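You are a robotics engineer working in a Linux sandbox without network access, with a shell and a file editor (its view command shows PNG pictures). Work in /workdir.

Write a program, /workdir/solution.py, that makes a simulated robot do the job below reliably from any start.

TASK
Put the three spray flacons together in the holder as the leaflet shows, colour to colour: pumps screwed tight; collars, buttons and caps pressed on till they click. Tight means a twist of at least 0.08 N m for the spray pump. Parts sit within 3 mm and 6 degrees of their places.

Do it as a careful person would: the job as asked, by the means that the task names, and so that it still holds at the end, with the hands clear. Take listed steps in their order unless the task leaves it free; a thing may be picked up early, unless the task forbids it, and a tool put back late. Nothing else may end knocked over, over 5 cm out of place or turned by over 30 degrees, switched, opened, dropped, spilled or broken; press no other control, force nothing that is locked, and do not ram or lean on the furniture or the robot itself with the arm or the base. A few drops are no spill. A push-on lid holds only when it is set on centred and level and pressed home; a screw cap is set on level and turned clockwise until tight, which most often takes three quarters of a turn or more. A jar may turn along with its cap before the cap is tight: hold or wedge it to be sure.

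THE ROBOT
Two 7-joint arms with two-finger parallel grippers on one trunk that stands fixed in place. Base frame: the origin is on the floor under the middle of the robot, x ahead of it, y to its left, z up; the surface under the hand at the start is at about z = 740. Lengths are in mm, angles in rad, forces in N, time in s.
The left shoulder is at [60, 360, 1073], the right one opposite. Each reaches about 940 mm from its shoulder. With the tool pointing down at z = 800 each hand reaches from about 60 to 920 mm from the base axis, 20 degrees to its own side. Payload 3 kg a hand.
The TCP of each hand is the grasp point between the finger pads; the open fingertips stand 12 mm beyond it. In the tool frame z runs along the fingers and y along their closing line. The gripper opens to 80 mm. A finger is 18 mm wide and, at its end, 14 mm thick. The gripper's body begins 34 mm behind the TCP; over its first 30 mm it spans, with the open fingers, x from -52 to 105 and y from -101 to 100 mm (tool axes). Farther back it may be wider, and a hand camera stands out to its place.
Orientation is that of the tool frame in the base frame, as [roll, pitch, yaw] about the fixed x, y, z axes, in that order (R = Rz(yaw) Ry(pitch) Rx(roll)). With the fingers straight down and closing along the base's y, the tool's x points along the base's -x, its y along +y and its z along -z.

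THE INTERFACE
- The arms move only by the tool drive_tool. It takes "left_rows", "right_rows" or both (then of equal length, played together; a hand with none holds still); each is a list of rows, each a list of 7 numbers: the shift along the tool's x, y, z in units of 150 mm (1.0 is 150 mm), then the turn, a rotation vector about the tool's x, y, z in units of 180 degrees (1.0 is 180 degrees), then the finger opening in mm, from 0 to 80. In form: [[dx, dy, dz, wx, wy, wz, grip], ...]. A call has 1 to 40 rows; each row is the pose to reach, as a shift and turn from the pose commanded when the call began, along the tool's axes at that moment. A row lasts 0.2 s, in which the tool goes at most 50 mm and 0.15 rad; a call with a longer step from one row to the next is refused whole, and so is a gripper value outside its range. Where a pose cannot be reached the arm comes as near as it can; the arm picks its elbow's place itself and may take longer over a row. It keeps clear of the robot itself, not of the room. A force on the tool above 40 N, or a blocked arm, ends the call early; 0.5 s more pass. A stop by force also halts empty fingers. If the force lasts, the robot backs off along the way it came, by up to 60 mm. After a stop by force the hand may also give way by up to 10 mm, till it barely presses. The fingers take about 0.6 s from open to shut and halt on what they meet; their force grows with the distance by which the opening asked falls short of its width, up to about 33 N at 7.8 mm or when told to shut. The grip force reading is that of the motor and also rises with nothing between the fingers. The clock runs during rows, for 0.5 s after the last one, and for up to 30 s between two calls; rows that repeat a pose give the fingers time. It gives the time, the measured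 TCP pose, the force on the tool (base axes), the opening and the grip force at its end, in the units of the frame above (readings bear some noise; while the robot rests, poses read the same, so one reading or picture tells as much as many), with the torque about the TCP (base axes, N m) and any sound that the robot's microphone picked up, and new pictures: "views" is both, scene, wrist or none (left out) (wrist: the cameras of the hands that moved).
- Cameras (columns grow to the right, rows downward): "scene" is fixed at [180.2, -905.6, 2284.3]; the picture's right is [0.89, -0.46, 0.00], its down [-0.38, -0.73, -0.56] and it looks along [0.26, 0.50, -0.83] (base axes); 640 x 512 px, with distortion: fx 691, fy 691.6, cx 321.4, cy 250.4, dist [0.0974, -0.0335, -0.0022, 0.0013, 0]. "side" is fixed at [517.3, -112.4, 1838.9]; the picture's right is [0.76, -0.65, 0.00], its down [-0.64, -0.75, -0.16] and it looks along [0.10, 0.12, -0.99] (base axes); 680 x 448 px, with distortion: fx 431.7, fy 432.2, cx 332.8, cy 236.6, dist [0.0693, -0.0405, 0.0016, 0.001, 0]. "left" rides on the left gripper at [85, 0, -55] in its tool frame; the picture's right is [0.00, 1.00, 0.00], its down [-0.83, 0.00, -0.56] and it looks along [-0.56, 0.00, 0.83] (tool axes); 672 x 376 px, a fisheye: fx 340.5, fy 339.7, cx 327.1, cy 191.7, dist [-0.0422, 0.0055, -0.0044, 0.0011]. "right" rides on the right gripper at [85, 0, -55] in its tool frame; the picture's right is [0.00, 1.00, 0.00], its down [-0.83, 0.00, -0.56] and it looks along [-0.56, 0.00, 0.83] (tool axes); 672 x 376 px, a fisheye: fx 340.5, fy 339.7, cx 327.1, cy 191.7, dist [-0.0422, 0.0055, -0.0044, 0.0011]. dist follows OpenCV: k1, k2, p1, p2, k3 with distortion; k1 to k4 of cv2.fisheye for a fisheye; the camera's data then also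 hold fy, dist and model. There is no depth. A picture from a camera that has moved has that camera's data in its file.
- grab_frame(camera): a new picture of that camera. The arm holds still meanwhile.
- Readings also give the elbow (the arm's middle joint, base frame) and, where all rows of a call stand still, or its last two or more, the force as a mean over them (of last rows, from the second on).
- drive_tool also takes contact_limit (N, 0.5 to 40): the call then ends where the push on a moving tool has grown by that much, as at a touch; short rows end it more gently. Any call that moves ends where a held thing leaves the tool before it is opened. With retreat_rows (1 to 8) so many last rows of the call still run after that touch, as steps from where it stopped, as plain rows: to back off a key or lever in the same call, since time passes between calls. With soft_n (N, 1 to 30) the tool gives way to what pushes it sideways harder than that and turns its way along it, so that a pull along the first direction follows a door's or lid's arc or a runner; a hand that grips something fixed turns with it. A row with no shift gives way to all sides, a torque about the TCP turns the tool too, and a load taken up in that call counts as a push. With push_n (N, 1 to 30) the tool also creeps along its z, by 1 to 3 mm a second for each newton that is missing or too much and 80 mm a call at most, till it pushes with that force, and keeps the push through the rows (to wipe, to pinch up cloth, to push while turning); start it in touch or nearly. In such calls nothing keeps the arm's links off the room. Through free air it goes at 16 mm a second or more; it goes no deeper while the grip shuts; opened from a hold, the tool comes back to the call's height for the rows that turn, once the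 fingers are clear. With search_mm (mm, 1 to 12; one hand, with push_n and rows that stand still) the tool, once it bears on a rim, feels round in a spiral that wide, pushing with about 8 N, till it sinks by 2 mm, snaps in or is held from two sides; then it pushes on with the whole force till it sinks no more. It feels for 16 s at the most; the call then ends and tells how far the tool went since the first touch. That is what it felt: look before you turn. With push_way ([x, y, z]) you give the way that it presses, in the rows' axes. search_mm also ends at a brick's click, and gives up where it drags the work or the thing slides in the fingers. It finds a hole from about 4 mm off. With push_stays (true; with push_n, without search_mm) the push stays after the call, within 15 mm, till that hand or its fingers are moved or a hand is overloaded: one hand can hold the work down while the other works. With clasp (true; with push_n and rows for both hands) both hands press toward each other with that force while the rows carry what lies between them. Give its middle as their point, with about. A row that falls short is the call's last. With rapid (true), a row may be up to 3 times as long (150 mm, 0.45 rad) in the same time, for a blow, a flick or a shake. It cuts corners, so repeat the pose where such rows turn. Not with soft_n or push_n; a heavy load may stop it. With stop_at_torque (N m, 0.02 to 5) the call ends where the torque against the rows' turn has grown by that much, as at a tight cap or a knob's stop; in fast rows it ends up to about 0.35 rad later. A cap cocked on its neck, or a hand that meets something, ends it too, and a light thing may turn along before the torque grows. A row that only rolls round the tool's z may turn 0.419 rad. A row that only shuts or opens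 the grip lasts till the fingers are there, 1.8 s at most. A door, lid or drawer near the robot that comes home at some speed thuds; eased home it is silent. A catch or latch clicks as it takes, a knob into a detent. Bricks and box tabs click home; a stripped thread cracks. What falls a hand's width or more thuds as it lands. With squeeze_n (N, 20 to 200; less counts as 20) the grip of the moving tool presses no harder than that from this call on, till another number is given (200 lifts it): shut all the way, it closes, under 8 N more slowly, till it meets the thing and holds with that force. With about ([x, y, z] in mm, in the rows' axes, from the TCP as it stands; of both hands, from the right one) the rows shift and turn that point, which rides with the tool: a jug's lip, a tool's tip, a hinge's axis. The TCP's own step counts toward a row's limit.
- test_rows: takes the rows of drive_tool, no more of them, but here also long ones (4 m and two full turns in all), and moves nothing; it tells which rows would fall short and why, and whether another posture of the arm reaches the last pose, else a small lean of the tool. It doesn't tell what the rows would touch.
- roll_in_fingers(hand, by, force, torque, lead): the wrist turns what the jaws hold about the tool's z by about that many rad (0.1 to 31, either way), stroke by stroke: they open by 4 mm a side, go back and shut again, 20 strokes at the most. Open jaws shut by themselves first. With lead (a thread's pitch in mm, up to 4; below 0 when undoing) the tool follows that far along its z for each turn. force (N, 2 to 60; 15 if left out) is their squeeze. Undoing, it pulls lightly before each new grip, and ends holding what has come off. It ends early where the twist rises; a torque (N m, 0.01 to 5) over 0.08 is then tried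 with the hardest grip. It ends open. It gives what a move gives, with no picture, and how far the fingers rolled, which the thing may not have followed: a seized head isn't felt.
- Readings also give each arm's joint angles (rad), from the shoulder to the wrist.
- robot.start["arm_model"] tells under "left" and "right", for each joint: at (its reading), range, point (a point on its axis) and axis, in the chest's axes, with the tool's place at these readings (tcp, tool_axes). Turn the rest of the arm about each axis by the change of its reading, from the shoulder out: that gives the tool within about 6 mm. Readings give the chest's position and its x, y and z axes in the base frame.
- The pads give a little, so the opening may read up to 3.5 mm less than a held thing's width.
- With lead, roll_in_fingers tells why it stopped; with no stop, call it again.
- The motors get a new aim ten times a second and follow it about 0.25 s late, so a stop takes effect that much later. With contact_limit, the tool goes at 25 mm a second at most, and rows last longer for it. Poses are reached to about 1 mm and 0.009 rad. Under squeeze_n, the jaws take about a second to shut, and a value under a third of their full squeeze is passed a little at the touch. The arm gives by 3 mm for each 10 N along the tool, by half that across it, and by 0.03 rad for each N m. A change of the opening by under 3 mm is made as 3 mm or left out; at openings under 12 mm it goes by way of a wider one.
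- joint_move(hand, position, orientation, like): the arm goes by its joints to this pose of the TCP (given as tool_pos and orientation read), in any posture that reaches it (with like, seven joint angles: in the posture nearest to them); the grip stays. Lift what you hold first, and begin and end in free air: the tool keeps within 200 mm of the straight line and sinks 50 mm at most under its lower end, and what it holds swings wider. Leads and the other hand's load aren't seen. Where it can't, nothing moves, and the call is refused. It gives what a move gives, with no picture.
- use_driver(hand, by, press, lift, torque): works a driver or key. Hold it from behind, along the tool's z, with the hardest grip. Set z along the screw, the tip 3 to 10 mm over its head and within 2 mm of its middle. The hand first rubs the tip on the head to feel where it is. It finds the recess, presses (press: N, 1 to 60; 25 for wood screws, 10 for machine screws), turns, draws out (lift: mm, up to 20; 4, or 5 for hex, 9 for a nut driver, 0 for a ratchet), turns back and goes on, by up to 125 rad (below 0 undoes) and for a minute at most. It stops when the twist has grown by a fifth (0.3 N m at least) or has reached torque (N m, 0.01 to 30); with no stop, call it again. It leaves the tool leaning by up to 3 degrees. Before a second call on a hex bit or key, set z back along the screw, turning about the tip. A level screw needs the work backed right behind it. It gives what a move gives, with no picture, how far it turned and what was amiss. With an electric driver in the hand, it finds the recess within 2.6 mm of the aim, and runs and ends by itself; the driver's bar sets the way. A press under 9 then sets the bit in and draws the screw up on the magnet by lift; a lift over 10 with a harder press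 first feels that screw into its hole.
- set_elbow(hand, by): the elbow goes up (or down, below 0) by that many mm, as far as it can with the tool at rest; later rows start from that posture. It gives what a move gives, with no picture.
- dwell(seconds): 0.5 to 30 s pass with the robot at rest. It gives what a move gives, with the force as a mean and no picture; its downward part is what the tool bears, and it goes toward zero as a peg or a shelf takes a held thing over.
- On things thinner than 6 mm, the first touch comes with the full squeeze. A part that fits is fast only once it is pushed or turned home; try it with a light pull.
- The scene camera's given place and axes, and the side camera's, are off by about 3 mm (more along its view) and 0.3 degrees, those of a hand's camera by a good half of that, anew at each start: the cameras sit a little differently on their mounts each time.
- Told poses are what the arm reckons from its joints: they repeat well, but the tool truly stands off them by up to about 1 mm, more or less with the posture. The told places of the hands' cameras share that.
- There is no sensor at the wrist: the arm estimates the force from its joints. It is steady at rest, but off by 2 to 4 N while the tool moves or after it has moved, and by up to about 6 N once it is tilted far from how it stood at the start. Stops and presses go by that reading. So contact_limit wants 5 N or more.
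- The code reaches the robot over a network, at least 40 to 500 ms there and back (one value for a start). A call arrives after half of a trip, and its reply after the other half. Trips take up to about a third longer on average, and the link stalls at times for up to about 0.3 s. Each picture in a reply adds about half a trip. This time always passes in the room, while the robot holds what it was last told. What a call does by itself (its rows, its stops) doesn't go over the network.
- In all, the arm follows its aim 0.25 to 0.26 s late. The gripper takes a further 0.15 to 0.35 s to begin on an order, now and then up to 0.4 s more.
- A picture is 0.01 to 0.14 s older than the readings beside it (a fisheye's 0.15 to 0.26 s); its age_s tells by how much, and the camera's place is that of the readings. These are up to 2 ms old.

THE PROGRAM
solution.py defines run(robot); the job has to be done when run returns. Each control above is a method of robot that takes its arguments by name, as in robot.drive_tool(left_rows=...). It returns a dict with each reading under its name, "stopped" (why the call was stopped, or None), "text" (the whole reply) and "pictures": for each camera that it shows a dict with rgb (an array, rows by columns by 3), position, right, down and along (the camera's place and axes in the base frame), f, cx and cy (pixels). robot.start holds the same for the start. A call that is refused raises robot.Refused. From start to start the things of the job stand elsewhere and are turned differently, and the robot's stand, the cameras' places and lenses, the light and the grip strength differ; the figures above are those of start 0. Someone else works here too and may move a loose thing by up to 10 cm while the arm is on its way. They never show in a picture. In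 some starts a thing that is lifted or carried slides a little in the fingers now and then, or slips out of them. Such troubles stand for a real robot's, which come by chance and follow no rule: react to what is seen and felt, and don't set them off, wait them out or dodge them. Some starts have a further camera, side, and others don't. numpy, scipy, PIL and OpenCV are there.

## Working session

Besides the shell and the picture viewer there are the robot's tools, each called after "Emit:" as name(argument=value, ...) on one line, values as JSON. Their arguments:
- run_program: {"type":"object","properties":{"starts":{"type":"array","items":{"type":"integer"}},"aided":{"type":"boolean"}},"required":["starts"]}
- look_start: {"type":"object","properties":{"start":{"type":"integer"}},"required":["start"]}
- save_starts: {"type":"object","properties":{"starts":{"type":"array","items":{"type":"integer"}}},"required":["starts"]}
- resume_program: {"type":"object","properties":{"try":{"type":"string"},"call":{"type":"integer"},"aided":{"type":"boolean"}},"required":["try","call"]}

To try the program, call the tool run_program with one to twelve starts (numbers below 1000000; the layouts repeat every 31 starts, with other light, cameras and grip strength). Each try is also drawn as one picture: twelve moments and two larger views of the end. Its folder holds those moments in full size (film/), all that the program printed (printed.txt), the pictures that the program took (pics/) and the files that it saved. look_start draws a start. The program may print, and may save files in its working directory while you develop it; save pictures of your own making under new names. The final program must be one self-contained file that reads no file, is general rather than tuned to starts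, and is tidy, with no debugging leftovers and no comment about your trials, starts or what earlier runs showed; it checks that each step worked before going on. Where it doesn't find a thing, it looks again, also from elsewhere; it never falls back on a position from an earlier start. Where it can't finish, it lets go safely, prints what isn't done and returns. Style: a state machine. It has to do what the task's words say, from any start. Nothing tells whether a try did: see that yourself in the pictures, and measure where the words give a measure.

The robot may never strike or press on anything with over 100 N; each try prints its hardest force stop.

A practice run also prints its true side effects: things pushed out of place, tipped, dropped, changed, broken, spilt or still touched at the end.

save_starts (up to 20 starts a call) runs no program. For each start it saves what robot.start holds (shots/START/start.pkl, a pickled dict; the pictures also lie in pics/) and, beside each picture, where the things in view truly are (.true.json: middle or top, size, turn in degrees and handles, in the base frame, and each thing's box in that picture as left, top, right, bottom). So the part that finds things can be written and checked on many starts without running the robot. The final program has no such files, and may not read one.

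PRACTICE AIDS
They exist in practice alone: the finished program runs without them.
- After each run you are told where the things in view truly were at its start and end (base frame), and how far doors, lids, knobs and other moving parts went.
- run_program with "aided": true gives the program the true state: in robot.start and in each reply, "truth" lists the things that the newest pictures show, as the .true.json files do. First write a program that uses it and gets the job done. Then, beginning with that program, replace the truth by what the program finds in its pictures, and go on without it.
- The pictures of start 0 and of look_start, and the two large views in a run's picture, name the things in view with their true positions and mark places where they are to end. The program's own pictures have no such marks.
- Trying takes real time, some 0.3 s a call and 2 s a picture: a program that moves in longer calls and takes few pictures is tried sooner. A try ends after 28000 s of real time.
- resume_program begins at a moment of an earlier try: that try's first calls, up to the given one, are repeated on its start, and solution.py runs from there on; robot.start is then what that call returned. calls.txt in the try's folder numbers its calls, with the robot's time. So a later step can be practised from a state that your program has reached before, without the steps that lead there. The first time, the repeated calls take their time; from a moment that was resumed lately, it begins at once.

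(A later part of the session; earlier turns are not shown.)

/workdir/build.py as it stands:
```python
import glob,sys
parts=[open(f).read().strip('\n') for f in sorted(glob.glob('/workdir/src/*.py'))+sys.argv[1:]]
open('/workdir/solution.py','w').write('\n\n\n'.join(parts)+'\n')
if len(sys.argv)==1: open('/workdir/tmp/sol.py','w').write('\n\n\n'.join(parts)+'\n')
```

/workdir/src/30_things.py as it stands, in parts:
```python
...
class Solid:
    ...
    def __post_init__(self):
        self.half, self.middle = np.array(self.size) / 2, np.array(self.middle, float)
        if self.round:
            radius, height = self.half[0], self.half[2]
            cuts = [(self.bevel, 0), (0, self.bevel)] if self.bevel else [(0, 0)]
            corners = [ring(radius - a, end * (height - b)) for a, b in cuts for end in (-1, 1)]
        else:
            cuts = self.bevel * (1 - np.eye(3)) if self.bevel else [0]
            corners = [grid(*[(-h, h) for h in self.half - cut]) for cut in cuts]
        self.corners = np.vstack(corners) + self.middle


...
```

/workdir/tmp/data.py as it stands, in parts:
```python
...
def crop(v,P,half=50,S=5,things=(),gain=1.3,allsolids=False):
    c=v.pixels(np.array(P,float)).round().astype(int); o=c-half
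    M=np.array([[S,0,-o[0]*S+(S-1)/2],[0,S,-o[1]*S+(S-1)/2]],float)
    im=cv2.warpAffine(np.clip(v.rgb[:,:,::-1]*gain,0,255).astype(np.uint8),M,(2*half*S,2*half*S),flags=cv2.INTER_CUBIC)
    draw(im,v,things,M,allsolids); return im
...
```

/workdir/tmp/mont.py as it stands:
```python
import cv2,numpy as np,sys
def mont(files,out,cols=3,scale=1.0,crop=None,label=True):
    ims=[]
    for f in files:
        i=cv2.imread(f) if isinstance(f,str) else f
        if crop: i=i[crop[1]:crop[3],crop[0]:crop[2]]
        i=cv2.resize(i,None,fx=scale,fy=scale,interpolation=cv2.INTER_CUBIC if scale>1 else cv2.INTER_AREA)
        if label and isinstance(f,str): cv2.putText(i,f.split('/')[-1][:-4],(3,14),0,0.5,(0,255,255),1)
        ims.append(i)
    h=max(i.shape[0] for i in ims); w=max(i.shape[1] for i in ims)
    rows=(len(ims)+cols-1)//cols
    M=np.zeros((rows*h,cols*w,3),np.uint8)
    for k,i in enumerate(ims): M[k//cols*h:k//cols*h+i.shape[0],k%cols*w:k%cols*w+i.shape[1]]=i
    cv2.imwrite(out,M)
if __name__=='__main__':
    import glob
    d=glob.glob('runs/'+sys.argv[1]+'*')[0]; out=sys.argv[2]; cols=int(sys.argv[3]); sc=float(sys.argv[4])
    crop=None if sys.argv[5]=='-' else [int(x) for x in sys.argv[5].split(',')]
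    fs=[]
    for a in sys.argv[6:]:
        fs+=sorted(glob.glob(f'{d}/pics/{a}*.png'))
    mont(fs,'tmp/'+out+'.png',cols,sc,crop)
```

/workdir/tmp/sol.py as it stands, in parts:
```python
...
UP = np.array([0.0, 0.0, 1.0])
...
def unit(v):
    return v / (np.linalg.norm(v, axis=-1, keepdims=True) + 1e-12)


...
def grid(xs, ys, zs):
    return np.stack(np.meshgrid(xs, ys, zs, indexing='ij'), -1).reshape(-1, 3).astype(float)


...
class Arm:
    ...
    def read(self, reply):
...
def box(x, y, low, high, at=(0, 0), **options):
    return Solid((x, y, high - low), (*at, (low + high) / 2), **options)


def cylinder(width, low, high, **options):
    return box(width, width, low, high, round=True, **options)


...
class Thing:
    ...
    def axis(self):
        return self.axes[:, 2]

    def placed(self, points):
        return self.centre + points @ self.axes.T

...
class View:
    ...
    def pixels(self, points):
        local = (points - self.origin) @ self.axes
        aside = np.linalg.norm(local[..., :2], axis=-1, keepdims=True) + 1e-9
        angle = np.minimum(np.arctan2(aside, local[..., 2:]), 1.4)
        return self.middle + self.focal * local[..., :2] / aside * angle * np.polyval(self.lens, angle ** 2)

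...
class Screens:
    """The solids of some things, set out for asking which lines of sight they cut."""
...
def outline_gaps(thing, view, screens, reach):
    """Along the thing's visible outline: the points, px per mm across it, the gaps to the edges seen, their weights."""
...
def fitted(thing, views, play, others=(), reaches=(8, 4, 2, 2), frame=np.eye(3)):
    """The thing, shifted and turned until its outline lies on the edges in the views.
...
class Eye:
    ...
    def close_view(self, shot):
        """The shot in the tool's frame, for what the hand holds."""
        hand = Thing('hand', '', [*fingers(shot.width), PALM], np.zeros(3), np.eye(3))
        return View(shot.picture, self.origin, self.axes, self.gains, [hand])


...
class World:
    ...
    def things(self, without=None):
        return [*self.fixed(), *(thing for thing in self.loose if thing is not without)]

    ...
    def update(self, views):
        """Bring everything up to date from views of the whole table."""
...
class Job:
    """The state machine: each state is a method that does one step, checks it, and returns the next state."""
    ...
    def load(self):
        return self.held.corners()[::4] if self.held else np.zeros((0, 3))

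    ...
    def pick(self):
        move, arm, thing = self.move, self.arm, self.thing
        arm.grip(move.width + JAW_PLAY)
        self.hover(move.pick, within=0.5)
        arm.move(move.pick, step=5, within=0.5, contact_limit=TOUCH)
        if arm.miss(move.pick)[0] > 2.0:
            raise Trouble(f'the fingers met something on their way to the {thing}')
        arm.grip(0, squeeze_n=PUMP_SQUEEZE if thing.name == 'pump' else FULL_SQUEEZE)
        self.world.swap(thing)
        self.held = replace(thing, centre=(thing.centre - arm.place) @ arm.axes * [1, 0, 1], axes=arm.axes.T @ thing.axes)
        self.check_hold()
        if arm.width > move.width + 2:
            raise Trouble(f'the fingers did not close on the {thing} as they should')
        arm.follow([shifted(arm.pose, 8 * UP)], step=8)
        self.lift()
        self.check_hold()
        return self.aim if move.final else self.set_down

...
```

```bash
cd /workdir; sed -n 331,452p runs/019_start0/printed.txt | grep -v "drive .* 2 {'contact_limit': 8.0}" | cut -c1-175 | sed 's/ gf [0-9.]*//; s/contact_limit/cl/'
```

```text
[ 563 1040.9]   plan right (764.3 -434.6 761.6 | 94 12) -> (765.7 27.6 825.3 | 34 12) w24 cost 1.3  0.8s
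[ 563 1040.9] PICK green gold collar j3 0.6
[ 568 1050.0]    drive right 10 {'cl': 8.0} -> [ 764.6 -434.9  761.2] F [ 1.4 -0.9  0.2] Mz -0.05 w 32.5  
[ 571 1053.2]    drive right 1 {'squeeze_n': 200.0} -> [ 764.1 -434.3  761.2] F [-0.5  0.9 -0.7] Mz 0.0 w 23.4  
[ 573 1056.9] AIM green gold collar j3 0.5
[ 577 1063.1]   holder [761.1  21.4 738.3] -26.3 sc0.59 moved [ 0.1 -0.1  0.6]  ERR[-1.9  0.4 -1.7] tilt0
[ 577 1063.1]   in hand gold collar [5.4 0.  7. ] ax[-0.2  -0.   -0.98] sc0.89 ce0.50 shift [ 0.2  0.  -1.3] turn [-0.  -0.3  0. ]
[ 577 1063.1]   placing (766.7 28.3 823.8 | 34 12) goal [763.5  26.1 815.8] base-pocket [0.1 0.3]
[ 577 1063.1] MOUNT green gold collar j3 0.3
[ 579 1067.5]    drive right 7 {'cl': 8.0} -> [766.5  28.3 840.4] F [ 0.6  1.1 -0.1] Mz 0.07 w 23.4  
[ 581 1071.3]    drive right 11 {'cl': 6.0} -> [767.2  28.  826.3] F [0.4 0.4 2.3] Mz 0.07 w 23.4  
[ 582 1074.0]    drive right 10 {'push_n': 28, 'soft_n': 3} -> [767.9  28.2 822.3] F [-1.9 -2.2 27.5] Mz 0.16 w 23.6  HEARD snap
[ 584 1077.9] CHECK green gold collar j3 0.3
[ 584 1077.9] TROUBLE: no hand can reach the top of the gold collar.
[ 584 1077.9] RECOVER green gold collar j3 0.3
[ 585 1079.9] SURVEY green gold collar j3 0.3
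[ 607 1111.4]   update 1s missing [] holder [760.4  20.7 737.1] -26 0.53
[ 607 1111.4] CHECK green gold collar j3 0.3
[ 612 1119.0]   holder [762.1  21.1 739.1] -26.0 sc0.67 moved [1.6 0.4 2. ]  ERR[-0.9  0.1 -0.9] tilt0
[ 612 1119.0]   seen gold collar [764.5  25.6 818.2] ax[0. 0. 1.] sc0.67 ce0.71 moved [-0.2  0.5  2.6]  ERR[-0.5 -0.4  0.2] tilt0
[ 612 1119.0]   HEIGHT 1.09
The gold collar is home in the green pocket.
[ 612 1119.0]   plan right (653.0 -472.6 754.1 | 91 0) -> (696.9 58.5 825.1 | 19 0) w24 cost 0.8  1.0s
[ 612 1119.0] APPROACH red gold collar j3 0.3
[ 619 1133.9]   seen gold collar [ 654.4 -471.5  746.3] ax[0. 0. 1.] sc0.72 ce0.61 moved [1.3 1.2 0.2]  ERR[-1.6  0.5 -1.7] tilt0
[ 619 1133.9]   plan right (654.5 -474.5 754.3 | 93 0) -> (694.0 57.5 825.1 | 19 0) w24 cost 1.1  1.0s
[ 619 1133.9] PICK red gold collar j3 0.0
[ 622 1140.8]    drive right 8 {'cl': 8.0} -> [ 654.4 -474.4  754.3] F [-0.1  1.3  0.4] Mz 0.08 w 32.9  
[ 623 1142.0]    drive right 1 {'squeeze_n': 200.0} -> [ 654.3 -474.4  754.3] F [0.1 0.4 0.8] Mz 0.06 w 23.2  
[ 625 1144.9] AIM red gold collar j3 0.0
[ 629 1151.4]   holder [761.7  20.7 738. ] -26.2 sc0.61 moved [-0.4 -0.4 -1.1]  ERR[-1.3 -0.3 -2. ] tilt0
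[ 629 1151.4]   in hand gold collar [-2.4  0.   7.3] ax[ 0.02  0.   -1.  ] sc0.89 ce0.61 shift [ 0.6  0.  -0.6] turn [-0. -1. -0.]
[ 629 1151.4]   placing (693.9 57.9 823.5 | 19 -1) goal [696.   58.6 816.2] base-pocket [-0.6  0.3]
[ 629 1151.4] MOUNT red gold collar j3 -0.0
[ 631 1155.8]    drive right 7 {'cl': 8.0} -> [693.7  57.9 840.1] F [-0.9  2.  -0.4] Mz 0.13 w 23.2  
[ 635 1161.6]    drive right 11 {'cl': 6.0} -> [694.2  58.  825.8] F [ 0.4  0.1 -0.2] Mz 0.07 w 23.2  
[ 636 1164.2]    drive right 10 {'push_n': 28, 'soft_n': 3} -> [695.1  58.5 822.6] F [-3.  -0.4 26.8] Mz -0.05 w 23.2  HEARD snap
[ 638 1168.3] CHECK red gold collar j3 -0.0
[ 643 1174.0]   holder [761.5  20.8 737.9] -26.2 sc0.66 moved [-0.3  0.1 -0.1]  ERR[-1.5 -0.2 -2.1] tilt0
[ 643 1174.0]   seen gold collar [696.8  58.9 816.5] ax[0. 0. 1.] sc0.81 ce0.79 moved [-0.6 -0.4  1.2]  ERR[-1.2 -0.1 -1.5] tilt0
[ 643 1174.0]   HEIGHT 0.61
The gold collar is home in the red pocket.
[ 643 1174.0]   plan right (766.0 -253.0 759.9 | -0 0) -> (552.5 -22.5 756.2 | 15 0) w13 cost 5.5 BENCH 2.5s
[ 643 1174.0] APPROACH blue black button j3 -0.0
[ 648 1183.5]   seen black button [ 766.8 -251.8  751.6] ax[0. 0. 1.] sc0.90 ce0.58 moved [0.8 1.2 1.1]  ERR[-2.2  0.2 -1.4] tilt0
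[ 648 1183.5]   plan right (766.8 -251.8 761.0 | -28 -18) -> (830.9 -7.9 843.4 | -161 -18) w13 cost 3.2  0.7s
[ 648 1183.5] PICK blue black button j3 -0.1
[ 652 1192.0]    drive right 8 {'cl': 8.0} -> [ 766.4 -251.9  761. ] F [0.9 0.7 0.6] Mz 0.09 w 21.6  
[ 653 1193.2]    drive right 1 {'squeeze_n': 200.0} -> [ 766.4 -251.9  761.1] F [0.8 1.  0.8] Mz 0.09 w 12.0  
[ 655 1196.1] AIM blue black button j3 -0.1
[ 660 1207.2]   holder [761.1  21.1 738.5] -26.2 sc0.60 moved [-0.4  0.3  0.5]  ERR[-1.9  0.1 -1.5] tilt0
[ 660 1207.2]   in hand black button [-3.4  0.   8.2] ax[ 0.29  0.   -0.96] sc0.99 ce0.58 shift [-0.2  0.  -0.8] turn [0.  0.7 0. ]
[ 660 1207.2]   placing (831.9 -7.5 843.1 | -161 -17) goal [831.1  -7.7 834.3] base-pocket [ 0.6 -0.2]
[ 660 1207.2] MOUNT blue black button j3 0.4
[ 662 1211.7]    drive right 6 {'cl': 8.0} -> [832.   -7.2 850.9] F [0.7 1.2 1.7] Mz 0.13 w 12.0  
[ 666 1216.7]    drive right 7 {'cl': 6.0} -> [831.9  -6.8 845.4] F [2.  2.2 2.2] Mz 0.04 w 12.0  
[ 667 1219.4]    drive right 10 {'push_n': 13, 'soft_n': 3} -> [832.8  -6.8 844. ] F [-0.7 -0.6 13.1] Mz -0.02 w 12.0  HEARD snap
[ 669 1222.6] CHECK blue black button j3 0.4
[ 675 1234.0]   holder [760.3  21.1 738.4] -25.9 sc0.53 moved [-0.7 -0.  -0.1]  ERR[-2.7  0.1 -1.6] tilt0
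[ 675 1234.0]   seen black button [829.4  -7.7 835.2] ax[0. 0. 1.] sc0.95 ce0.80 moved [-2.7 -0.6 -0. ]  ERR[-2.6 -0.7 -0.8] tilt0
[ 675 1234.0]   HEIGHT 0.81
The black button is home in the blue pocket.
[ 675 1234.0]   plan right (542.2 -404.7 755.8 | 2 -12) -> (765.5 25.8 843.8 | -176 -12) w13 cost 0.9  0.8s
[ 675 1234.0] APPROACH green black button j3 -0.1
[ 680 1242.7]   seen black button [ 545.9 -403.8  745.7] ax[0. 0. 1.] sc0.75 ce0.59 moved [ 0.7  0.7 -0.7]  ERR[-2.1  0.2 -1.3] tilt0
[ 680 1242.7]   plan right (542.9 -403.9 755.1 | 1 -12) -> (765.5 25.8 843.8 | -176 -12) w13 cost 1.1  1.0s
[ 680 1242.7] PICK green black button j3 -0.2
[ 687 1253.6]    drive right 8 {'cl': 8.0} -> [ 542.9 -403.7  755. ] F [-0.5  1.5 -1.2] Mz 0.16 w 22.1  
[ 688 1254.8]    drive right 1 {'squeeze_n': 200.0} -> [ 542.9 -403.7  755.1] F [-0.5  1.6 -1.4] Mz 0.15 w 12.2  
[ 690 1257.7] AIM green black button j3 -0.2
[ 695 1267.6]   holder [760.9  20.9 738.2] -26.2 sc0.68 moved [ 0.6 -0.2 -0.2]  ERR[-2.1 -0.1 -1.8] tilt0
[ 695 1267.6]   in hand black button [-5.1 -0.   7.7] ax[ 0.2   0.   -0.98] sc0.98 ce0.59 shift [-0.2 -0.  -0.9] turn [0.  0.4 0. ]
[ 695 1267.6]   placing (767.1 25.4 842.8 | -176 -12) goal [763.7  25.2 834.2] base-pocket [ 0.5 -0.2]
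[ 695 1267.6] MOUNT green black button j3 0.4
[ 697 1272.0]    drive right 6 {'cl': 8.0} -> [766.2  25.6 851.6] F [-0.3 -0.4  0.3] Mz 0.19 w 12.2  
[ 701 1277.1]    drive right 7 {'cl': 6.0} -> [767.8  25.6 844.8] F [-1.4 -0.1  2.2] Mz 0.09 w 12.2  
[ 702 1279.7]    drive right 10 {'push_n': 13, 'soft_n': 3} -> [768.5  26.1 843.8] F [-0.2  0.5 11.6] Mz 0.0 w 12.2  HEARD snap
[ 704 1283.2] CHECK green black button j3 0.4
[ 710 1293.4]   holder [761.4  21.2 737.2] -26.2 sc0.61 moved [ 0.4  0.3 -1. ]  ERR[-1.6  0.2 -2.8] tilt0
[ 710 1293.4]   seen black button [763.1  25.3 834.4] ax[0. 0. 1.] sc0.96 ce0.82 moved [-2.  -0.6 -0.8]  ERR[-1.9 -0.7 -1.6] tilt0
[ 710 1293.4]   HEIGHT 1.23
[ 710 1293.4] PUSH_HOME green black button j3 0.1
[ 713 1300.0]    drive right 9 {'cl': 8.0} -> [768.9  28.8 855.4] F [-1.8 -0.3  5.9] Mz 0.15 w 6.6  
[ 714 1301.8]    drive right 6 {'cl': 8.0} -> [769.   28.8 855.2] F [-1.3  0.6 13. ] Mz 0.07 w 6.6  
[ 715 1303.6]    drive right 6 {'cl': 8.0} -> [769.   28.9 855.1] F [-1.5  0.7 18. ] Mz 0.07 w 6.6  
[ 716 1305.4]    drive right 6 {'cl': 8.0} -> [769.3  28.9 854.9] F [-3.5 -0.8 22.4] Mz 0.04 w 6.6  
[ 716 1305.4] TROUBLE: the right hand did not get where it was sent.
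[ 716 1305.4] RECOVER green black button j3 0.0
[ 717 1307.4] SURVEY green black button j3 0.1
[ 739 1339.9]   update 1s missing [] holder [760.4  21.2 736.2] -26 0.52
[ 739 1339.9] CHECK green black button j3 0.3
[ 744 1347.2]   holder [762.5  21.6 739.2] -26.2 sc0.66 moved [2.1 0.5 3.1]  ERR[-0.5  0.6 -0.8] tilt0
[ 744 1347.2]   seen black button [764.6  26.5 836.3] ax[0. 0. 1.] sc0.93 ce1.06 moved [0.8 0.9 1.4]  ERR[-0.4  0.5  0.3] tilt0
[ 744 1347.2]   HEIGHT 1.02
The black button is home in the green pocket.
[ 744 1347.2]   plan right (853.4 -394.3 753.8 | -2 6) -> (697.4 59.2 844.7 | 34 6) w13 cost 1.5  0.7s
[ 744 1347.2] APPROACH red black button j3 0.3
[ 751 1362.0]   seen black button [ 856.1 -393.1  743.9] ax[0. 0. 1.] sc0.79 ce0.39 moved [ 2.7  1.3 -0.4]  ERR[-0.9 -0.1 -3.1] tilt0
[ 751 1362.0]   plan None
[ 751 1362.0]   plan None
[ 751 1362.0]   plan None
[ 751 1362.0]   plan None
[ 751 1362.0]   plan None
[ 751 1362.0]   plan None
[ 751 1362.0] INSPECT blue blue cap j3 0.1
[ 754 1376.5]   seen blue cap [ 711.5 -403.6  758.4] ax[ 0.82  0.57 -0.  ] sc0.90 ce0.04 moved [ 1.2  2.4 -1. ]  ERR[-1.5  1.4 -2.6] tilt90
[ 758 1384.0]   seen blue cap [ 711.4 -404.9  760.9] ax[ 0.82  0.57 -0.01] sc0.81 ce0.29 moved [-0.1 -1.3  2.4]  ERR[-1.6  0.1 -0.1] tilt90
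[ 758 1384.0]   plan right (711.4 -404.8 763.9 | 35 -37) -> (831.4 -9.9 828.2 | 79 54) w30 cost 4.2  0.3s
[ 758 1384.0] APPROACH blue blue cap j3 0.8
[ 765 1398.4]   seen blue cap [ 711.8 -404.8  760.2] ax[ 0.82  0.57 -0.02] sc0.81 ce0.29 moved [ 0.4  0.1 -0.6]  ERR[-1.2  0.2 -0.8] tilt90
```

```bash
cd /workdir; cat > tmp/lg.py <<'EOF'
import pickle,gzip,glob,sys,cv2,numpy as np
sys.path.insert(0,'/workdir/tmp')
from sol import *
from data import crop,draw
from mont import mont
np.set_printoptions(precision=2,suppress=True,linewidth=200)
class Run:
    def __init__(s,r):
        s.dir=glob.glob(f'/workdir/runs/{r}*')[0]; L=pickle.load(gzip.open(s.dir+'/log.pkl.gz')); s.states=L['states']; s.shots={x['call']:x for x in pickle.loads(L['shots'])}
        s.eyes={a.name:a.eye for a in s.job(10**6).arms}
    def job(s,call,name=None):
        c,n,b=[x for x in s.states if x[0]<=call and name in(None,x[1])][-1]
        j=Job.__new__(Job); j.__dict__.update(pickle.loads(b)); j.state=n; j.call=c; return j
    def shot(s,c):
        x=s.shots[c]
        if 'rgb' not in x['shot'].picture: x['shot'].picture['rgb']=cv2.imread('%s/pics/%03d_%s.png'%(s.dir,c,x['hand']))[:,:,::-1].copy()
        return x['shot']
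    def view(s,c): return s.eyes[s.shots[c]['hand']].view(s.shot(c))
    def close(s,c): return s.eyes[s.shots[c]['hand']].close_view(s.shot(c))
    def calls(s,a,b): return [c for c in s.shots if a<=c<=b]
def gaps_on(im,v,t,P,half,S,others=(),reach=3):
    o=v.pixels(np.array(P,float)).round().astype(int)-half
    f=outline_gaps(t,v,Screens([*others,*v.screens]),reach)
    for row in f:
        u=(v.pixels(row[:3])-o)*S+(S-1)/2; w=row[7]; cv2.circle(im,tuple(u.round().astype(int)),2,(0,int(255*w),int(255*(1-w))),-1)
    return im
def show(items,out='/workdir/tmp/o.png',cols=4,half=50,S=3):
    ims=[gaps_on(crop(v,t.centre,half,S),v,t,t.centre,half,S,o) for v,t,*o2 in items for o in [o2[0] if o2 else ()]]
    while len(ims)%cols: ims.append(np.zeros_like(ims[0]))
    cv2.imwrite(out,np.vstack([np.hstack(ims[i:i+cols]) for i in range(0,len(ims),cols)]))
EOF
python build.py; cd tmp; cat > a1.py <<'EOF'
from lg import *
r=Run('019')
it=[]
for c in (135,293,376):
    h=r.job(c,'mount').held
    it+=[(r.close(k),h) for k in r.calls(c-3,c)][:1]
for c in (148,206,307,527):
    j=r.job(c,'tighten'); t=r.job(c+1).thing if c==206 else j.thing
    it+=[(r.view(k),t,j.world.things(j.thing)) for k in r.calls(c-3,c)]
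show(it,half=55)
EOF
OMP_NUM_THREADS=1 python a1.py
```

```text
[ WARN:0@0.619] global loadsave.cpp:275 findDecoder imread_('/workdir/runs/019_start0/pics/133_left.png'): can't open/read file: check file path/integrity
Traceback (most recent call last):
  File "/workdir/tmp/a1.py", line 6, in <module>
    it+=[(r.close(k),h) for k in r.calls(c-3,c)][:1]
          ~~~~~~~^^^
  File "/workdir/tmp/lg.py", line 19, in close
    def close(s,c): return s.eyes[s.shots[c]['hand']].close_view(s.shot(c))
                                                                 ~~~~~~^^^
  File "/workdir/tmp/lg.py", line 16, in shot
    if 'rgb' not in x['shot'].picture: x['shot'].picture['rgb']=cv2.imread('%s/pics/%03d_%s.png'%(s.dir,c,x['hand']))[:,:,::-1].copy()
                                                                ~~~~~~~~~~~~~~~~~~~~~~~~~~~~~~~~~~~~~~~~~~~~~~~~~~~~~^^^^^^^^^^
TypeError: 'NoneType' object is not subscriptable
```

View /workdir/tmp/o.png

```text
The path /workdir/tmp/o.png does not exist. Please provide a valid path.
```

```bash
cd /workdir; ls runs/019_start0/pics | grep png | tr '\n' ' '; grep -c grab runs/019_start0/calls.txt; sed -n 128,137p runs/019_start0/calls.txt
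```

```text
000_left.png 000_right.png 000_scene.png 000_side.png 006_left.png 008_left.png 011_left.png 013_left.png 019_right.png 022_right.png 024_right.png 027_right.png 034_left.png 037_left.png 048_left.png 051_left.png 061_left.png 063_left.png 067_left.png 069_left.png 085_left.png 087_left.png 101_left.png 104_left.png 107_left.png 109_left.png 122_left.png 124_left.png 138_left.png 140_left.png 144_left.png 146_left.png 159_left.png 161_left.png 174_left.png 176_left.png 183_left.png 185_left.png 187_left.png 189_left.png 195_right.png 197_right.png 199_right.png 201_right.png 207_left.png 209_left.png 215_left.png 218_left.png 220_left.png 222_left.png 227_right.png 230_right.png 232_right.png 234_right.png 237_right.png 239_right.png 294_right.png 296_right.png 298_right.png 300_right.png 305_left.png 307_left.png 309_left.png 312_left.png 315_left.png 317_left.png 331_left.png 333_left.png 346_left.png 348_left.png 401_left.png 403_left.png 406_left.png 408_left.png 419_left.png 421_left.png 433_left.png 435_left.png 492_left.png 494_left.png 499_right.png 501_right.png 577_right.png 579_right.png 582_right.png 584_right.png 595_right.png 597_right.png 609_right.png 611_right.png 614_right.png 616_right.png 629_right.png 631_right.png 644_right.png 646_right.png 648_right.png 650_right.png 655_left.png 657_left.png 659_left.png 662_left.png 665_left.png 667_left.png 672_right.png 674_right.png 682_right.png 684_right.png 697_right.png 699_right.png 702_right.png 704_right.png 714_right.png 716_right.png 730_right.png 732_right.png 735_right.png 737_right.png 750_right.png 752_right.png 765_right.png 767_right.png 780_right.png 782_right.png 784_right.png 786_right.png 791_left.png 793_left.png 795_left.png 797_left.png 800_left.png 802_left.png 807_right.png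 809_right.png 813_right.png 817_right.png 822_right.png 824_right.png 831_right.png 833_right.png 848_right.png 850_right.png 138
128 229.1 s drive_tool
129 230.6 s drive_tool
130 232.4 s drive_tool
131 234.2 s drive_tool
132 237.9 s drive_tool
133 238.0 s grab_frame
134 239.9 s drive_tool
135 240.0 s grab_frame
136 242.9 s drive_tool
137 246.8 s drive_tool
```

```bash
cd /workdir/tmp; python - <<'EOF'
p='lg.py'; s=open(p).read()
s=s.replace("        s.eyes=","        s.files=dict(zip(sorted(s.shots),sorted([f for f in glob.glob(s.dir+'/pics/*.png') if '/000_' not in f],key=lambda f:int(f.split('/')[-1].split('_')[0]))))\n        s.eyes=")
s=s.replace("cv2.imread('%s/pics/%03d_%s.png'%(s.dir,c,x['hand']))","cv2.imread(s.files[c])")
open(p,'w').write(s)
EOF
OMP_NUM_THREADS=1 python a1.py
```

```text
(no output)
```

View /workdir/tmp/o.png

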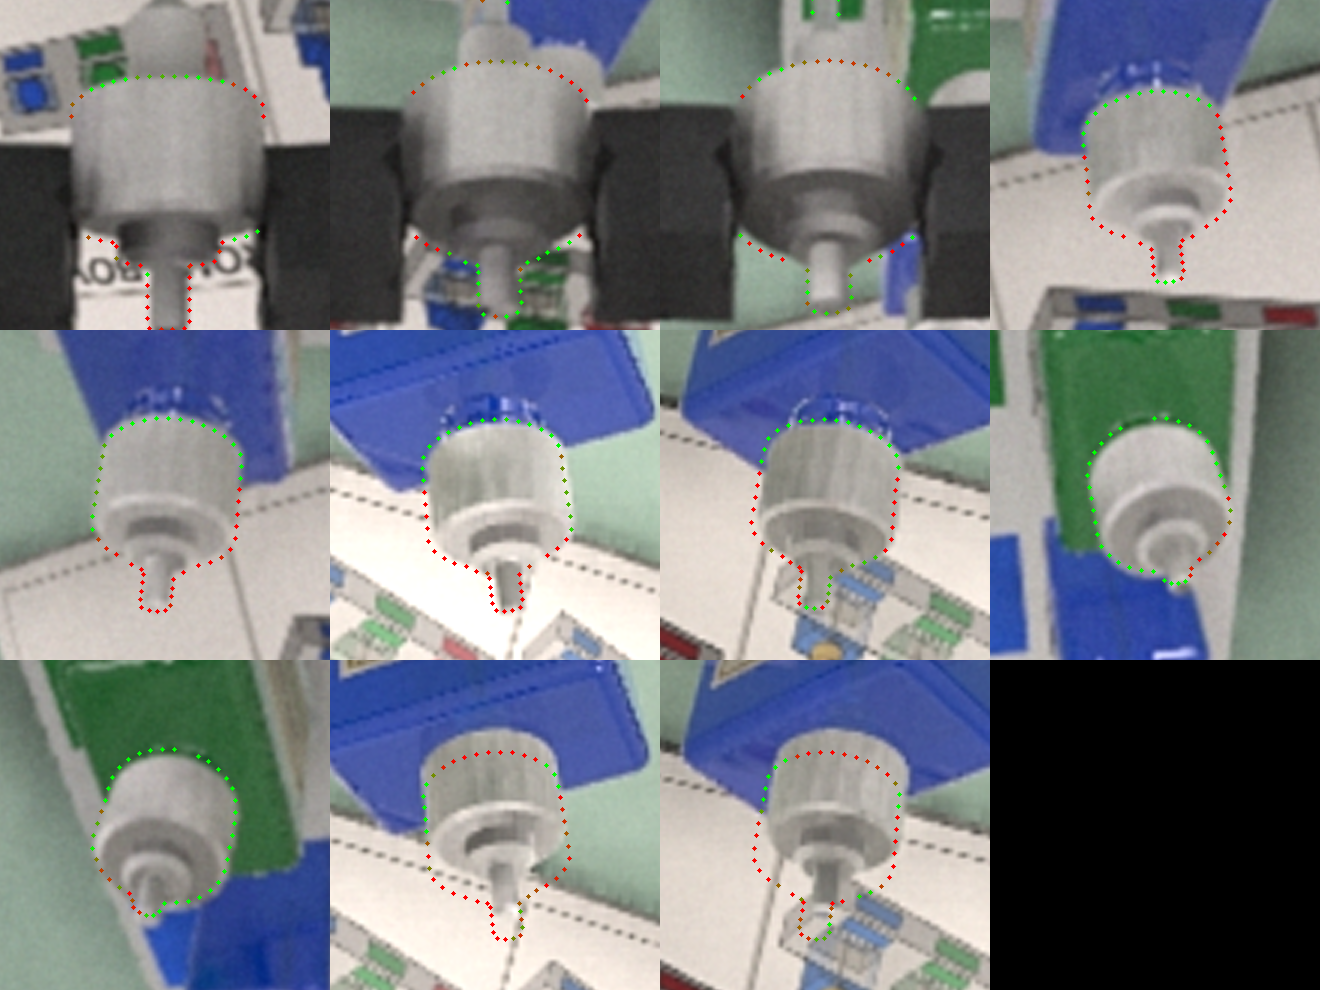

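```bash
cd /workdir/tmp; cat > a2.py <<'EOF'
from lg import *
r=Run('019')
it=[]
for c in (40,70,102):
    h=r.job(c,'mount').held
    it+=[(r.close(k),h) for k in r.calls(c-3,c)][:1]
for c in (55,89):
    j=r.job(c,'pick'); t=j.thing
    it+=[(r.view(k),t,j.world.things(j.thing)) for k in r.calls(c-3,c)][:2 if c==55 else 1]
show(it,half=150,S=1.5 and 1,cols=3)
ims=[gaps_on(crop(v,t.centre,105,2),v,t,t.centre,105,2,o[0] if o else ()) if k>2 else gaps_on(crop(v,t.centre-[0,0,8],210,1),v,t,t.centre-[0,0,8],210,1) for k,(v,t,*o) in enumerate(it)]
cv2.imwrite('o.png',np.vstack([np.hstack(ims[:3]),np.hstack(ims[3:])]))
EOF
OMP_NUM_THREADS=1 python a2.py
```

```text
(no output)
```

View /workdir/tmp/o.png

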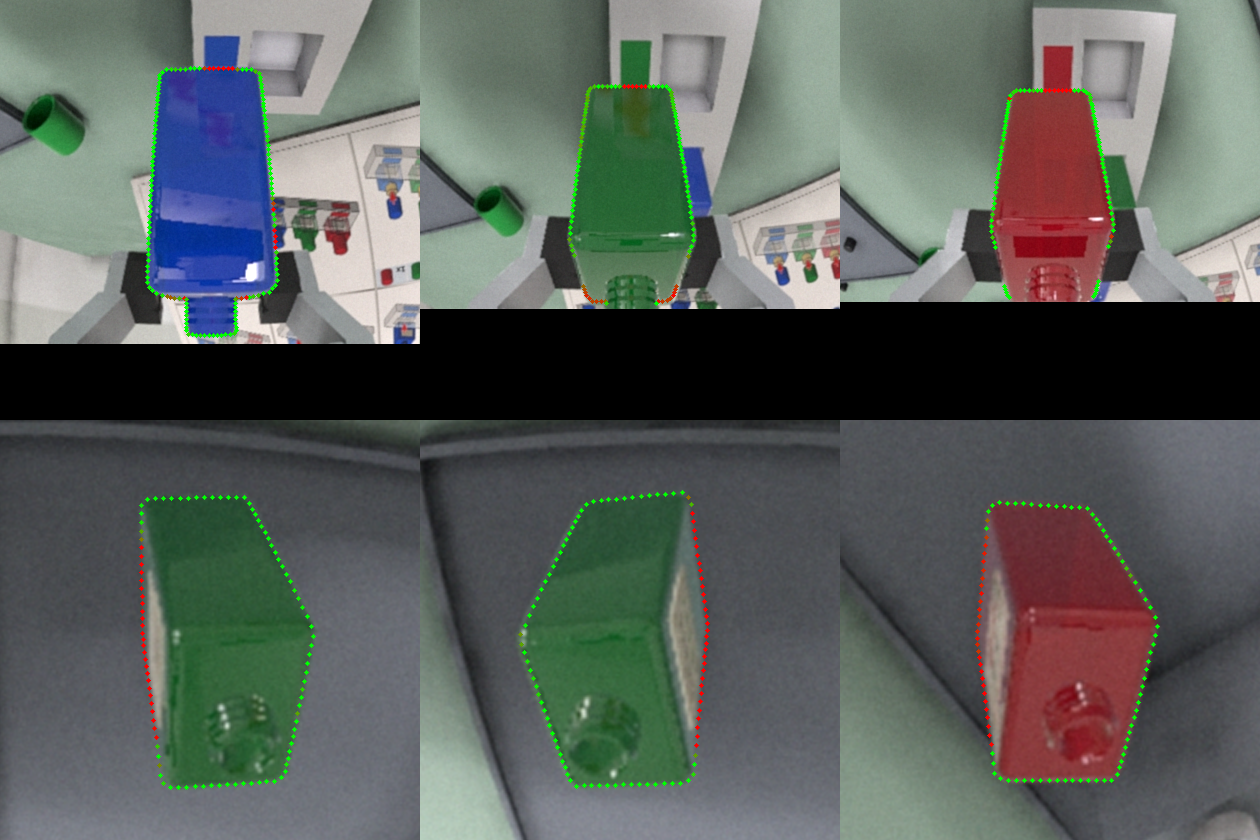

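```bash
cd /workdir/tmp; cat > a3.py <<'EOF'
from lg import *
import sol
r=Run('019')
def rms(t,views,others=()):
    f=np.vstack([outline_gaps(t,v,Screens([*others,*v.screens]),2) for v in views]); w=f[:,7]*(np.abs(f[:,6])<1.8)
    return np.sum(w*f[:,6])/w.sum(),np.sqrt(np.sum(w*f[:,6]**2)/w.sum())
H=[(r.job(c,'aim').held,[r.close(k) for k in r.calls(c-3,c)]) for c in (40,70,102)]
W=[(r.job(c,'pick').thing,[r.view(k) for k in r.calls(c-3,c)],r.job(c,'pick').world.things(r.job(c,'pick').thing),r.shots[c]['truth']) for c in (29,55,89)]
W=[(t,v,[o for o in oo if str(o)!=str(t)],tr) for t,v,oo,tr in W]
for bev,grow in [(2,0),(1.5,0),(1,0),(0.5,0),(2,.4),(1.5,.4),(1,.4),(3,.4),(3,.8)]:
    S=[box(46+grow,30+grow,-32-grow/2,32+grow/2,paint='own',bevel=bev),cylinder(14,32,43,paint='own')]
    print('bevel',bev,grow)
    for h,V in H:
        s=fitted(replace(h,solids=S),V,[1,.3,1,.005,.04,.005],reaches=(6,3,2,2)); foot=s.placed(-32*UP)-h.placed(-32*UP)
        print('   hand',s.centre-h.centre,'turn %.1f'%np.degrees(Rotation.from_matrix(s.axes@h.axes.T).as_rotvec())[1],'foot',foot,'sc %.2f'%s.score,np.array(rms(s,V)),end=' | ')
        t,V,o,tr=W[H.index((h,V))]
        s=fitted(replace(t,solids=S),V,[4,4,4,.06,.06,.25],o,(6,3,2,2)); T=[x for x in tr if x['name']==str(t)][0]
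        print(s.placed(5.5*UP)-T['centre'],s.axis[:2]*57,'%.2f'%s.score,np.array(rms(s,V,o)))
EOF
OMP_NUM_THREADS=1 python a3.py
```

```text
bevel 2 0
   hand [ 0.53 -0.21 -0.73] turn 0.5 foot [ 0.76 -0.22 -0.87] sc 0.64 [0.03 0.68] | [-2.45  0.02 -0.17] [0.25 0.11] 0.54 [-0.26  0.68]
   hand [-1.21 -0.1   0.96] turn 1.2 foot [-0.54 -0.08  0.89] sc 0.60 [-0.23  0.63] | [ 0.1  -2.08 -1.37] [0.19 0.71] 0.59 [0.01 0.45]
   hand [-1.23 -0.25  0.58] turn 2.1 foot [-0.05 -0.2   0.55] sc 0.63 [-0.23  0.84] | [ 0.75 -0.54 -0.8 ] [0.07 0.54] 0.60 [-0.13  0.6 ]
bevel 1.5 0
   hand [ 0.11 -0.22 -0.23] turn 0.2 foot [ 0.18 -0.24 -0.27] sc 0.61 [-0.1  0.8] | [-2.96  0.03 -0.46] [0.42 0.01] 0.51 [-0.31  0.77]
   hand [-1.54 -0.09  0.96] turn 1.4 foot [-0.75 -0.07  0.87] sc 0.58 [-0.23  0.66] | [ 0.12 -2.64 -2.24] [0.12 1.03] 0.56 [0.07 0.56]
   hand [-1.41 -0.3   0.98] turn 0.9 foot [-0.89 -0.22  0.97] sc 0.58 [-0.34  0.82] | [ 0.94 -0.36 -1.34] [-0.66  0.1 ] 0.58 [-0.11  0.65]
bevel 1 0
   hand [-0.47 -0.31  0.65] turn -0.6 foot [-0.77 -0.39  0.82] sc 0.63 [-0.15  0.79] | [-3.44  0.03 -0.48] [0.41 0.04] 0.45 [-0.42  0.89]
   hand [-1.94 -0.11  0.68] turn 1.9 foot [-0.91 -0.07  0.56] sc 0.56 [-0.29  0.68] | [ 0.16 -3.15 -3.13] [0.12 1.07] 0.60 [0.13 0.62]
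   hand [-1.11 -0.22  0.38] turn 0.1 foot [-1.04 -0.21  0.38] sc 0.50 [-0.56  0.96] | [ 1.22 -0.44 -1.86] [-0.75 -0.16] 0.58 [-0.24  0.64]
bevel 0.5 0
   hand [-0.78 -0.27  0.66] turn -0.7 foot [-1.09 -0.34  0.84] sc 0.62 [-0.26  0.81] | [-3.9   0.28 -1.81] [0.25 0.04] 0.45 [-0.04  0.62]
   hand [-2.34 -0.11  0.92] turn 1.8 foot [-1.34 -0.07  0.8 ] sc 0.54 [-0.35  0.69] | [ 0.23 -3.64 -4.04] [0.09 1.25] 0.57 [0.13 0.61]
   hand [-1.52 -0.2   0.72] turn -0.0 foot [-1.54 -0.17  0.72] sc 0.50 [-0.59  0.98] | [ 1.44 -0.61 -2.44] [-1.    0.05] 0.60 [-0.26  0.7 ]
bevel 2 0.4
   hand [-0.04 -0.15  0.11] turn 0.8 foot [ 0.35 -0.12 -0.12] sc 0.59 [-0.03  0.66] | [-3.1   0.15 -0.67] [ 0.18 -0.  ] 0.49 [-0.2   0.71]
   hand [-1.89 -0.1   1.25] turn 1.8 foot [-0.87 -0.08  1.12] sc 0.57 [-0.27  0.72] | [ 0.17 -2.6  -2.16] [0.16 0.86] 0.58 [0.01 0.5 ]
   hand [-1.01 -0.18  0.49] turn 0.4 foot [-0.77 -0.14  0.49] sc 0.50 [-0.53  0.96] | [ 1.05 -0.43 -1.45] [-0.66  0.18] 0.58 [-0.04  0.61]
bevel 1.5 0.4
   hand [-0.45 -0.17  0.54] turn 0.2 foot [-0.35 -0.14  0.48] sc 0.58 [-0.05  0.65] | [-3.56  0.06 -0.74] [ 0.42 -0.  ] 0.44 [-0.31  0.83]
   hand [-2.13 -0.14  1.02] turn 2.0 foot [-1.01 -0.11  0.88] sc 0.51 [-0.38  0.8 ] | [ 0.17 -3.15 -3.07] [0.11 1.03] 0.62 [0.11 0.56]
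   hand [-1.37 -0.14  0.68] turn 0.4 foot [-1.16 -0.08  0.68] sc 0.46 [-0.53  0.92] | [ 1.3  -0.44 -2.07] [-0.57 -0.3 ] 0.56 [-0.11  0.53]
bevel 1 0.4
   hand [-0.88 -0.18  1.03] turn -0.2 foot [-0.96 -0.17  1.07] sc 0.57 [-0.08  0.72] | [-3.98  0.3  -0.74] [0.35 0.  ] 0.42 [-0.21  0.71]
   hand [-1.54 -0.2   0.47] turn -0.3 foot [-1.73 -0.22  0.49] sc 0.38 [-0.69  1.03] | [ 0.25 -3.6  -3.9 ] [-0.   1.2] 0.59 [0.15 0.62]
   hand [-1.82 -0.14  1.06] turn 0.2 foot [-1.69 -0.07  1.06] sc 0.47 [-0.55  0.93] | [ 1.57 -0.62 -2.64] [-0.76 -0.1 ] 0.61 [-0.16  0.6 ]
bevel 3 0.4
   hand [ 0.71 -0.12 -1.  ] turn 1.1 foot [ 1.22 -0.08 -1.3 ] sc 0.58 [0.18 0.75] | [-1.98 -0.01  0.12] [0.08 0.02] 0.55 [-0.19  0.65]
   hand [-1.09 -0.07  1.24] turn 1.9 foot [-0.05 -0.03  1.12] sc 0.63 [-0.26  0.68] | [ 0.01 -1.69 -0.58] [0.3  0.45] 0.60 [0.03 0.4 ]
   hand [-0.79 -0.33  0.7 ] turn 1.3 foot [-0.06 -0.28  0.69] sc 0.58 [-0.25  0.87] | [ 0.86 -0.65 -0.35] [0.76 0.22] 0.64 [-0.02  0.49]
bevel 3 0.8
   hand [ 0.33 -0.04  0.19] turn 2.0 foot [ 1.28  0.06 -0.39] sc 0.55 [0.11 0.65] | [-2.65  0.13 -0.38] [-0.1  -0.07] 0.52 [-0.14  0.64]
   hand [-1.78 -0.11  1.7 ] turn 2.2 foot [-0.54 -0.1   1.54] sc 0.58 [-0.35  0.73] | [ 0.1  -2.13 -1.29] [0.25 0.7 ] 0.60 [-0.03  0.42]
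   hand [-0.77 -0.13  0.38] turn 0.9 foot [-0.25 -0.05  0.37] sc 0.47 [-0.44  0.94] | [ 1.22 -0.81 -1.07] [0.46 0.35] 0.62 [-0.12  0.55]
```

```bash
cd /workdir; python - <<'EOF'
p='src/30_things.py'; s=open(p).read()
old=s[s.index("        else:\n            cuts = self.bevel * (1 - np.eye(3))"):s.index("        self.corners = np.vstack(corners)")]
new="""        else:
            bulges = self.bevel * unit(grid(*[(0, 1)] * 3)[1:]) if self.bevel else [0]
            corners = [grid(*[(-h, h) for h in self.half - self.bevel + bulge]) for bulge in bulges]
"""
s=s.replace(old,new); open(p,'w').write(s)
EOF
python build.py; cd tmp; sed -i 's/^for bev,grow in .*/for bev,grow in [(2,0),(3,0),(4,0),(5,0),(6,0),(3,-.4),(4,-.4),(3,-.8),(4,-.8),(2,-.8)]:/' a3.py; OMP_NUM_THREADS=1 python a3.py
```

```text
bevel 2 0
   hand [-0.3  -0.36 -0.08] turn -0.1 foot [-0.35 -0.48 -0.05] sc 0.69 [0.09 0.75] | [-2.68 -0.09 -0.08] [0.66 0.13] 0.50 [-0.36  0.73]
   hand [-1.3  -0.12  0.67] turn 1.0 foot [-0.76 -0.09  0.6 ] sc 0.56 [-0.21  0.68] | [ 0.04 -2.69 -2.55] [0.22 1.01] 0.51 [0.14 0.63]
   hand [-1.37 -0.21  0.44] turn 1.9 foot [-0.33 -0.15  0.42] sc 0.63 [-0.25  0.79] | [ 0.55 -0.36 -0.89] [-0.37  0.38] 0.56 [-0.31  0.73]
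bevel 3 0
   hand [ 0.49 -0.35 -0.96] turn 0.6 foot [ 0.75 -0.45 -1.12] sc 0.75 [-0.02  0.7 ] | [-1.78 -0.09  0.32] [0.78 0.14] 0.56 [-0.18  0.58]
   hand [-0.48 -0.1   0.13] turn 0.9 foot [ 0.01 -0.09  0.07] sc 0.63 [-0.13  0.65] | [ 0.04 -1.73 -1.13] [-0.1   0.28] 0.56 [0.03 0.65]
   hand [-0.77 -0.17  0.68] turn 1.1 foot [-0.13 -0.18  0.67] sc 0.66 [-0.22  0.8 ] | [ 0.05 -0.13  0.16] [0.   0.33] 0.61 [-0.26  0.67]
bevel 4 0
   hand [ 1.19 -0.38 -1.32] turn 0.3 foot [ 1.34 -0.47 -1.41] sc 0.71 [0.04 0.67] | [-0.78 -0.26  0.92] [ 1.07 -0.14] 0.58 [0.   0.51]
   hand [ 0.27 -0.06 -0.18] turn 0.7 foot [ 0.65 -0.05 -0.22] sc 0.65 [0.   0.64] | [-0.04 -0.86  0.21] [ 0.03 -0.09] 0.59 [-0.03  0.59]
   hand [-0.05 -0.1   0.13] turn 1.4 foot [ 0.73 -0.16  0.11] sc 0.67 [-0.15  0.75] | [-0.52  0.17  1.24] [0.18 0.14] 0.63 [-0.14  0.63]
bevel 5 0
   hand [ 1.81 -0.41 -1.65] turn -0.0 foot [ 1.79 -0.52 -1.64] sc 0.69 [0.05 0.6 ] | [ 0.06 -0.24  1.24] [ 1.05 -0.11] 0.55 [0.14 0.7 ]
   hand [ 0.98 -0.05 -0.68] turn 0.5 foot [ 1.25 -0.01 -0.71] sc 0.62 [0.25 0.69] | [-0.08 -0.15  1.39] [-0.22 -0.54] 0.57 [0.07 0.65]
   hand [ 0.65 -0.09 -0.06] turn 1.0 foot [ 1.19 -0.12 -0.07] sc 0.65 [0.02 0.69] | [-0.82  0.49  2.17] [ 0.37 -0.37] 0.62 [0.05 0.56]
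bevel 6 0
   hand [ 2.4  -0.42 -1.95] turn 0.3 foot [ 2.53 -0.52 -2.02] sc 0.67 [0.12 0.57] | [ 0.92 -0.18  1.65] [ 0.94 -0.12] 0.53 [0.12 0.62]
   hand [ 1.73 -0.02 -0.73] turn -0.1 foot [ 1.65  0.05 -0.72] sc 0.59 [0.32 0.73] | [-0.14  0.54  2.51] [-0.1  -0.81] 0.53 [0.01 0.69]
   hand [ 1.28 -0.07 -0.04] turn 0.5 foot [ 1.55 -0.03 -0.04] sc 0.60 [0.21 0.71] | [-1.24  0.76  3.28] [ 0.85 -0.93] 0.61 [0.11 0.6 ]
bevel 3 -0.4
   hand [ 1.14 -0.41 -1.36] turn -0.1 foot [ 1.1  -0.52 -1.33] sc 0.75 [0.12 0.65] | [-1.13 -0.2   0.72] [ 1.02 -0.05] 0.59 [-0.02  0.51]
   hand [ 0.2  -0.07 -0.19] turn 0.3 foot [ 0.34 -0.03 -0.21] sc 0.64 [0.06 0.65] | [ 0.05 -1.09 -0.2 ] [-0.3  -0.06] 0.58 [-0.05  0.63]
   hand [-0.16 -0.12  0.34] turn 0.8 foot [ 0.28 -0.19  0.33] sc 0.69 [-0.14  0.73] | [-0.28  0.12  0.84] [0.01 0.14] 0.62 [-0.15  0.61]
bevel 4 -0.4
   hand [ 1.78 -0.42 -1.68] turn -0.2 foot [ 1.67 -0.53 -1.62] sc 0.71 [0.12 0.62] | [-0.23 -0.2   1.11] [ 1.01 -0.14] 0.56 [0.1  0.69]
   hand [ 0.95 -0.05 -0.58] turn -0.1 foot [ 0.9   0.04 -0.57] sc 0.62 [0.24 0.66] | [-0.26 -0.45  1.  ] [ 0.44 -0.22] 0.59 [-0.03  0.63]
   hand [ 0.6  -0.09 -0.06] turn 0.7 foot [ 0.99 -0.12 -0.06] sc 0.66 [0.02 0.67] | [-0.67  0.39  1.87] [ 0.3  -0.26] 0.63 [-0.01  0.55]
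bevel 3 -0.8
   hand [ 1.63 -0.42 -1.64] turn 0.3 foot [ 1.78 -0.52 -1.73] sc 0.69 [0.2  0.66] | [-0.52 -0.24  1.02] [ 1.11 -0.24] 0.56 [0.17 0.6 ]
   hand [ 0.92 -0.04 -0.45] turn -0.7 foot [ 0.52  0.07 -0.41] sc 0.59 [0.25 0.72] | [-0.05 -0.61  0.58] [-0.2  -0.28] 0.59 [-0.05  0.63]
   hand [ 0.53 -0.07 -0.1 ] turn 0.4 foot [ 0.76 -0.1  -0.1 ] sc 0.64 [0.06 0.69] | [-0.62  0.34  1.58] [ 0.04 -0.15] 0.64 [-0.06  0.58]
bevel 4 -0.8
   hand [ 1.98 -0.34 -1.7 ] turn 1.5 foot [ 2.72 -0.46 -2.15] sc 0.58 [0.39 0.84] | [ 0.39 -0.08  1.38] [ 1.05 -0.19] 0.53 [0.14 0.72]
   hand [ 1.75 -0.04 -0.94] turn -0.9 foot [ 1.25  0.06 -0.89] sc 0.58 [0.3  0.78] | [-0.11  0.09  1.79] [-0.22 -0.61] 0.58 [0.02 0.63]
   hand [ 1.32 -0.05 -0.2 ] turn -0.4 foot [ 1.1  0.  -0.2] sc 0.58 [0.27 0.74] | [-0.99  0.61  2.62] [ 0.44 -0.65] 0.64 [0.04 0.56]
bevel 2 -0.8
   hand [ 1.04 -0.43 -1.36] turn 0.2 foot [ 1.13 -0.52 -1.41] sc 0.75 [0.13 0.61] | [-1.46 -0.11  0.51] [0.89 0.04] 0.58 [-0.05  0.53]
   hand [ 0.12 -0.07 -0.03] turn -0.4 foot [-0.1   0.01 -0.  ] sc 0.59 [0.12 0.73] | [ 0.11 -1.32 -0.56] [-0.41  0.07] 0.57 [-0.05  0.64]
   hand [-0.16 -0.17  0.24] turn 0.5 foot [ 0.14 -0.24  0.24] sc 0.66 [-0.08  0.78] | [-0.09  0.05  0.46] [-0.16  0.01] 0.62 [-0.15  0.62]
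```

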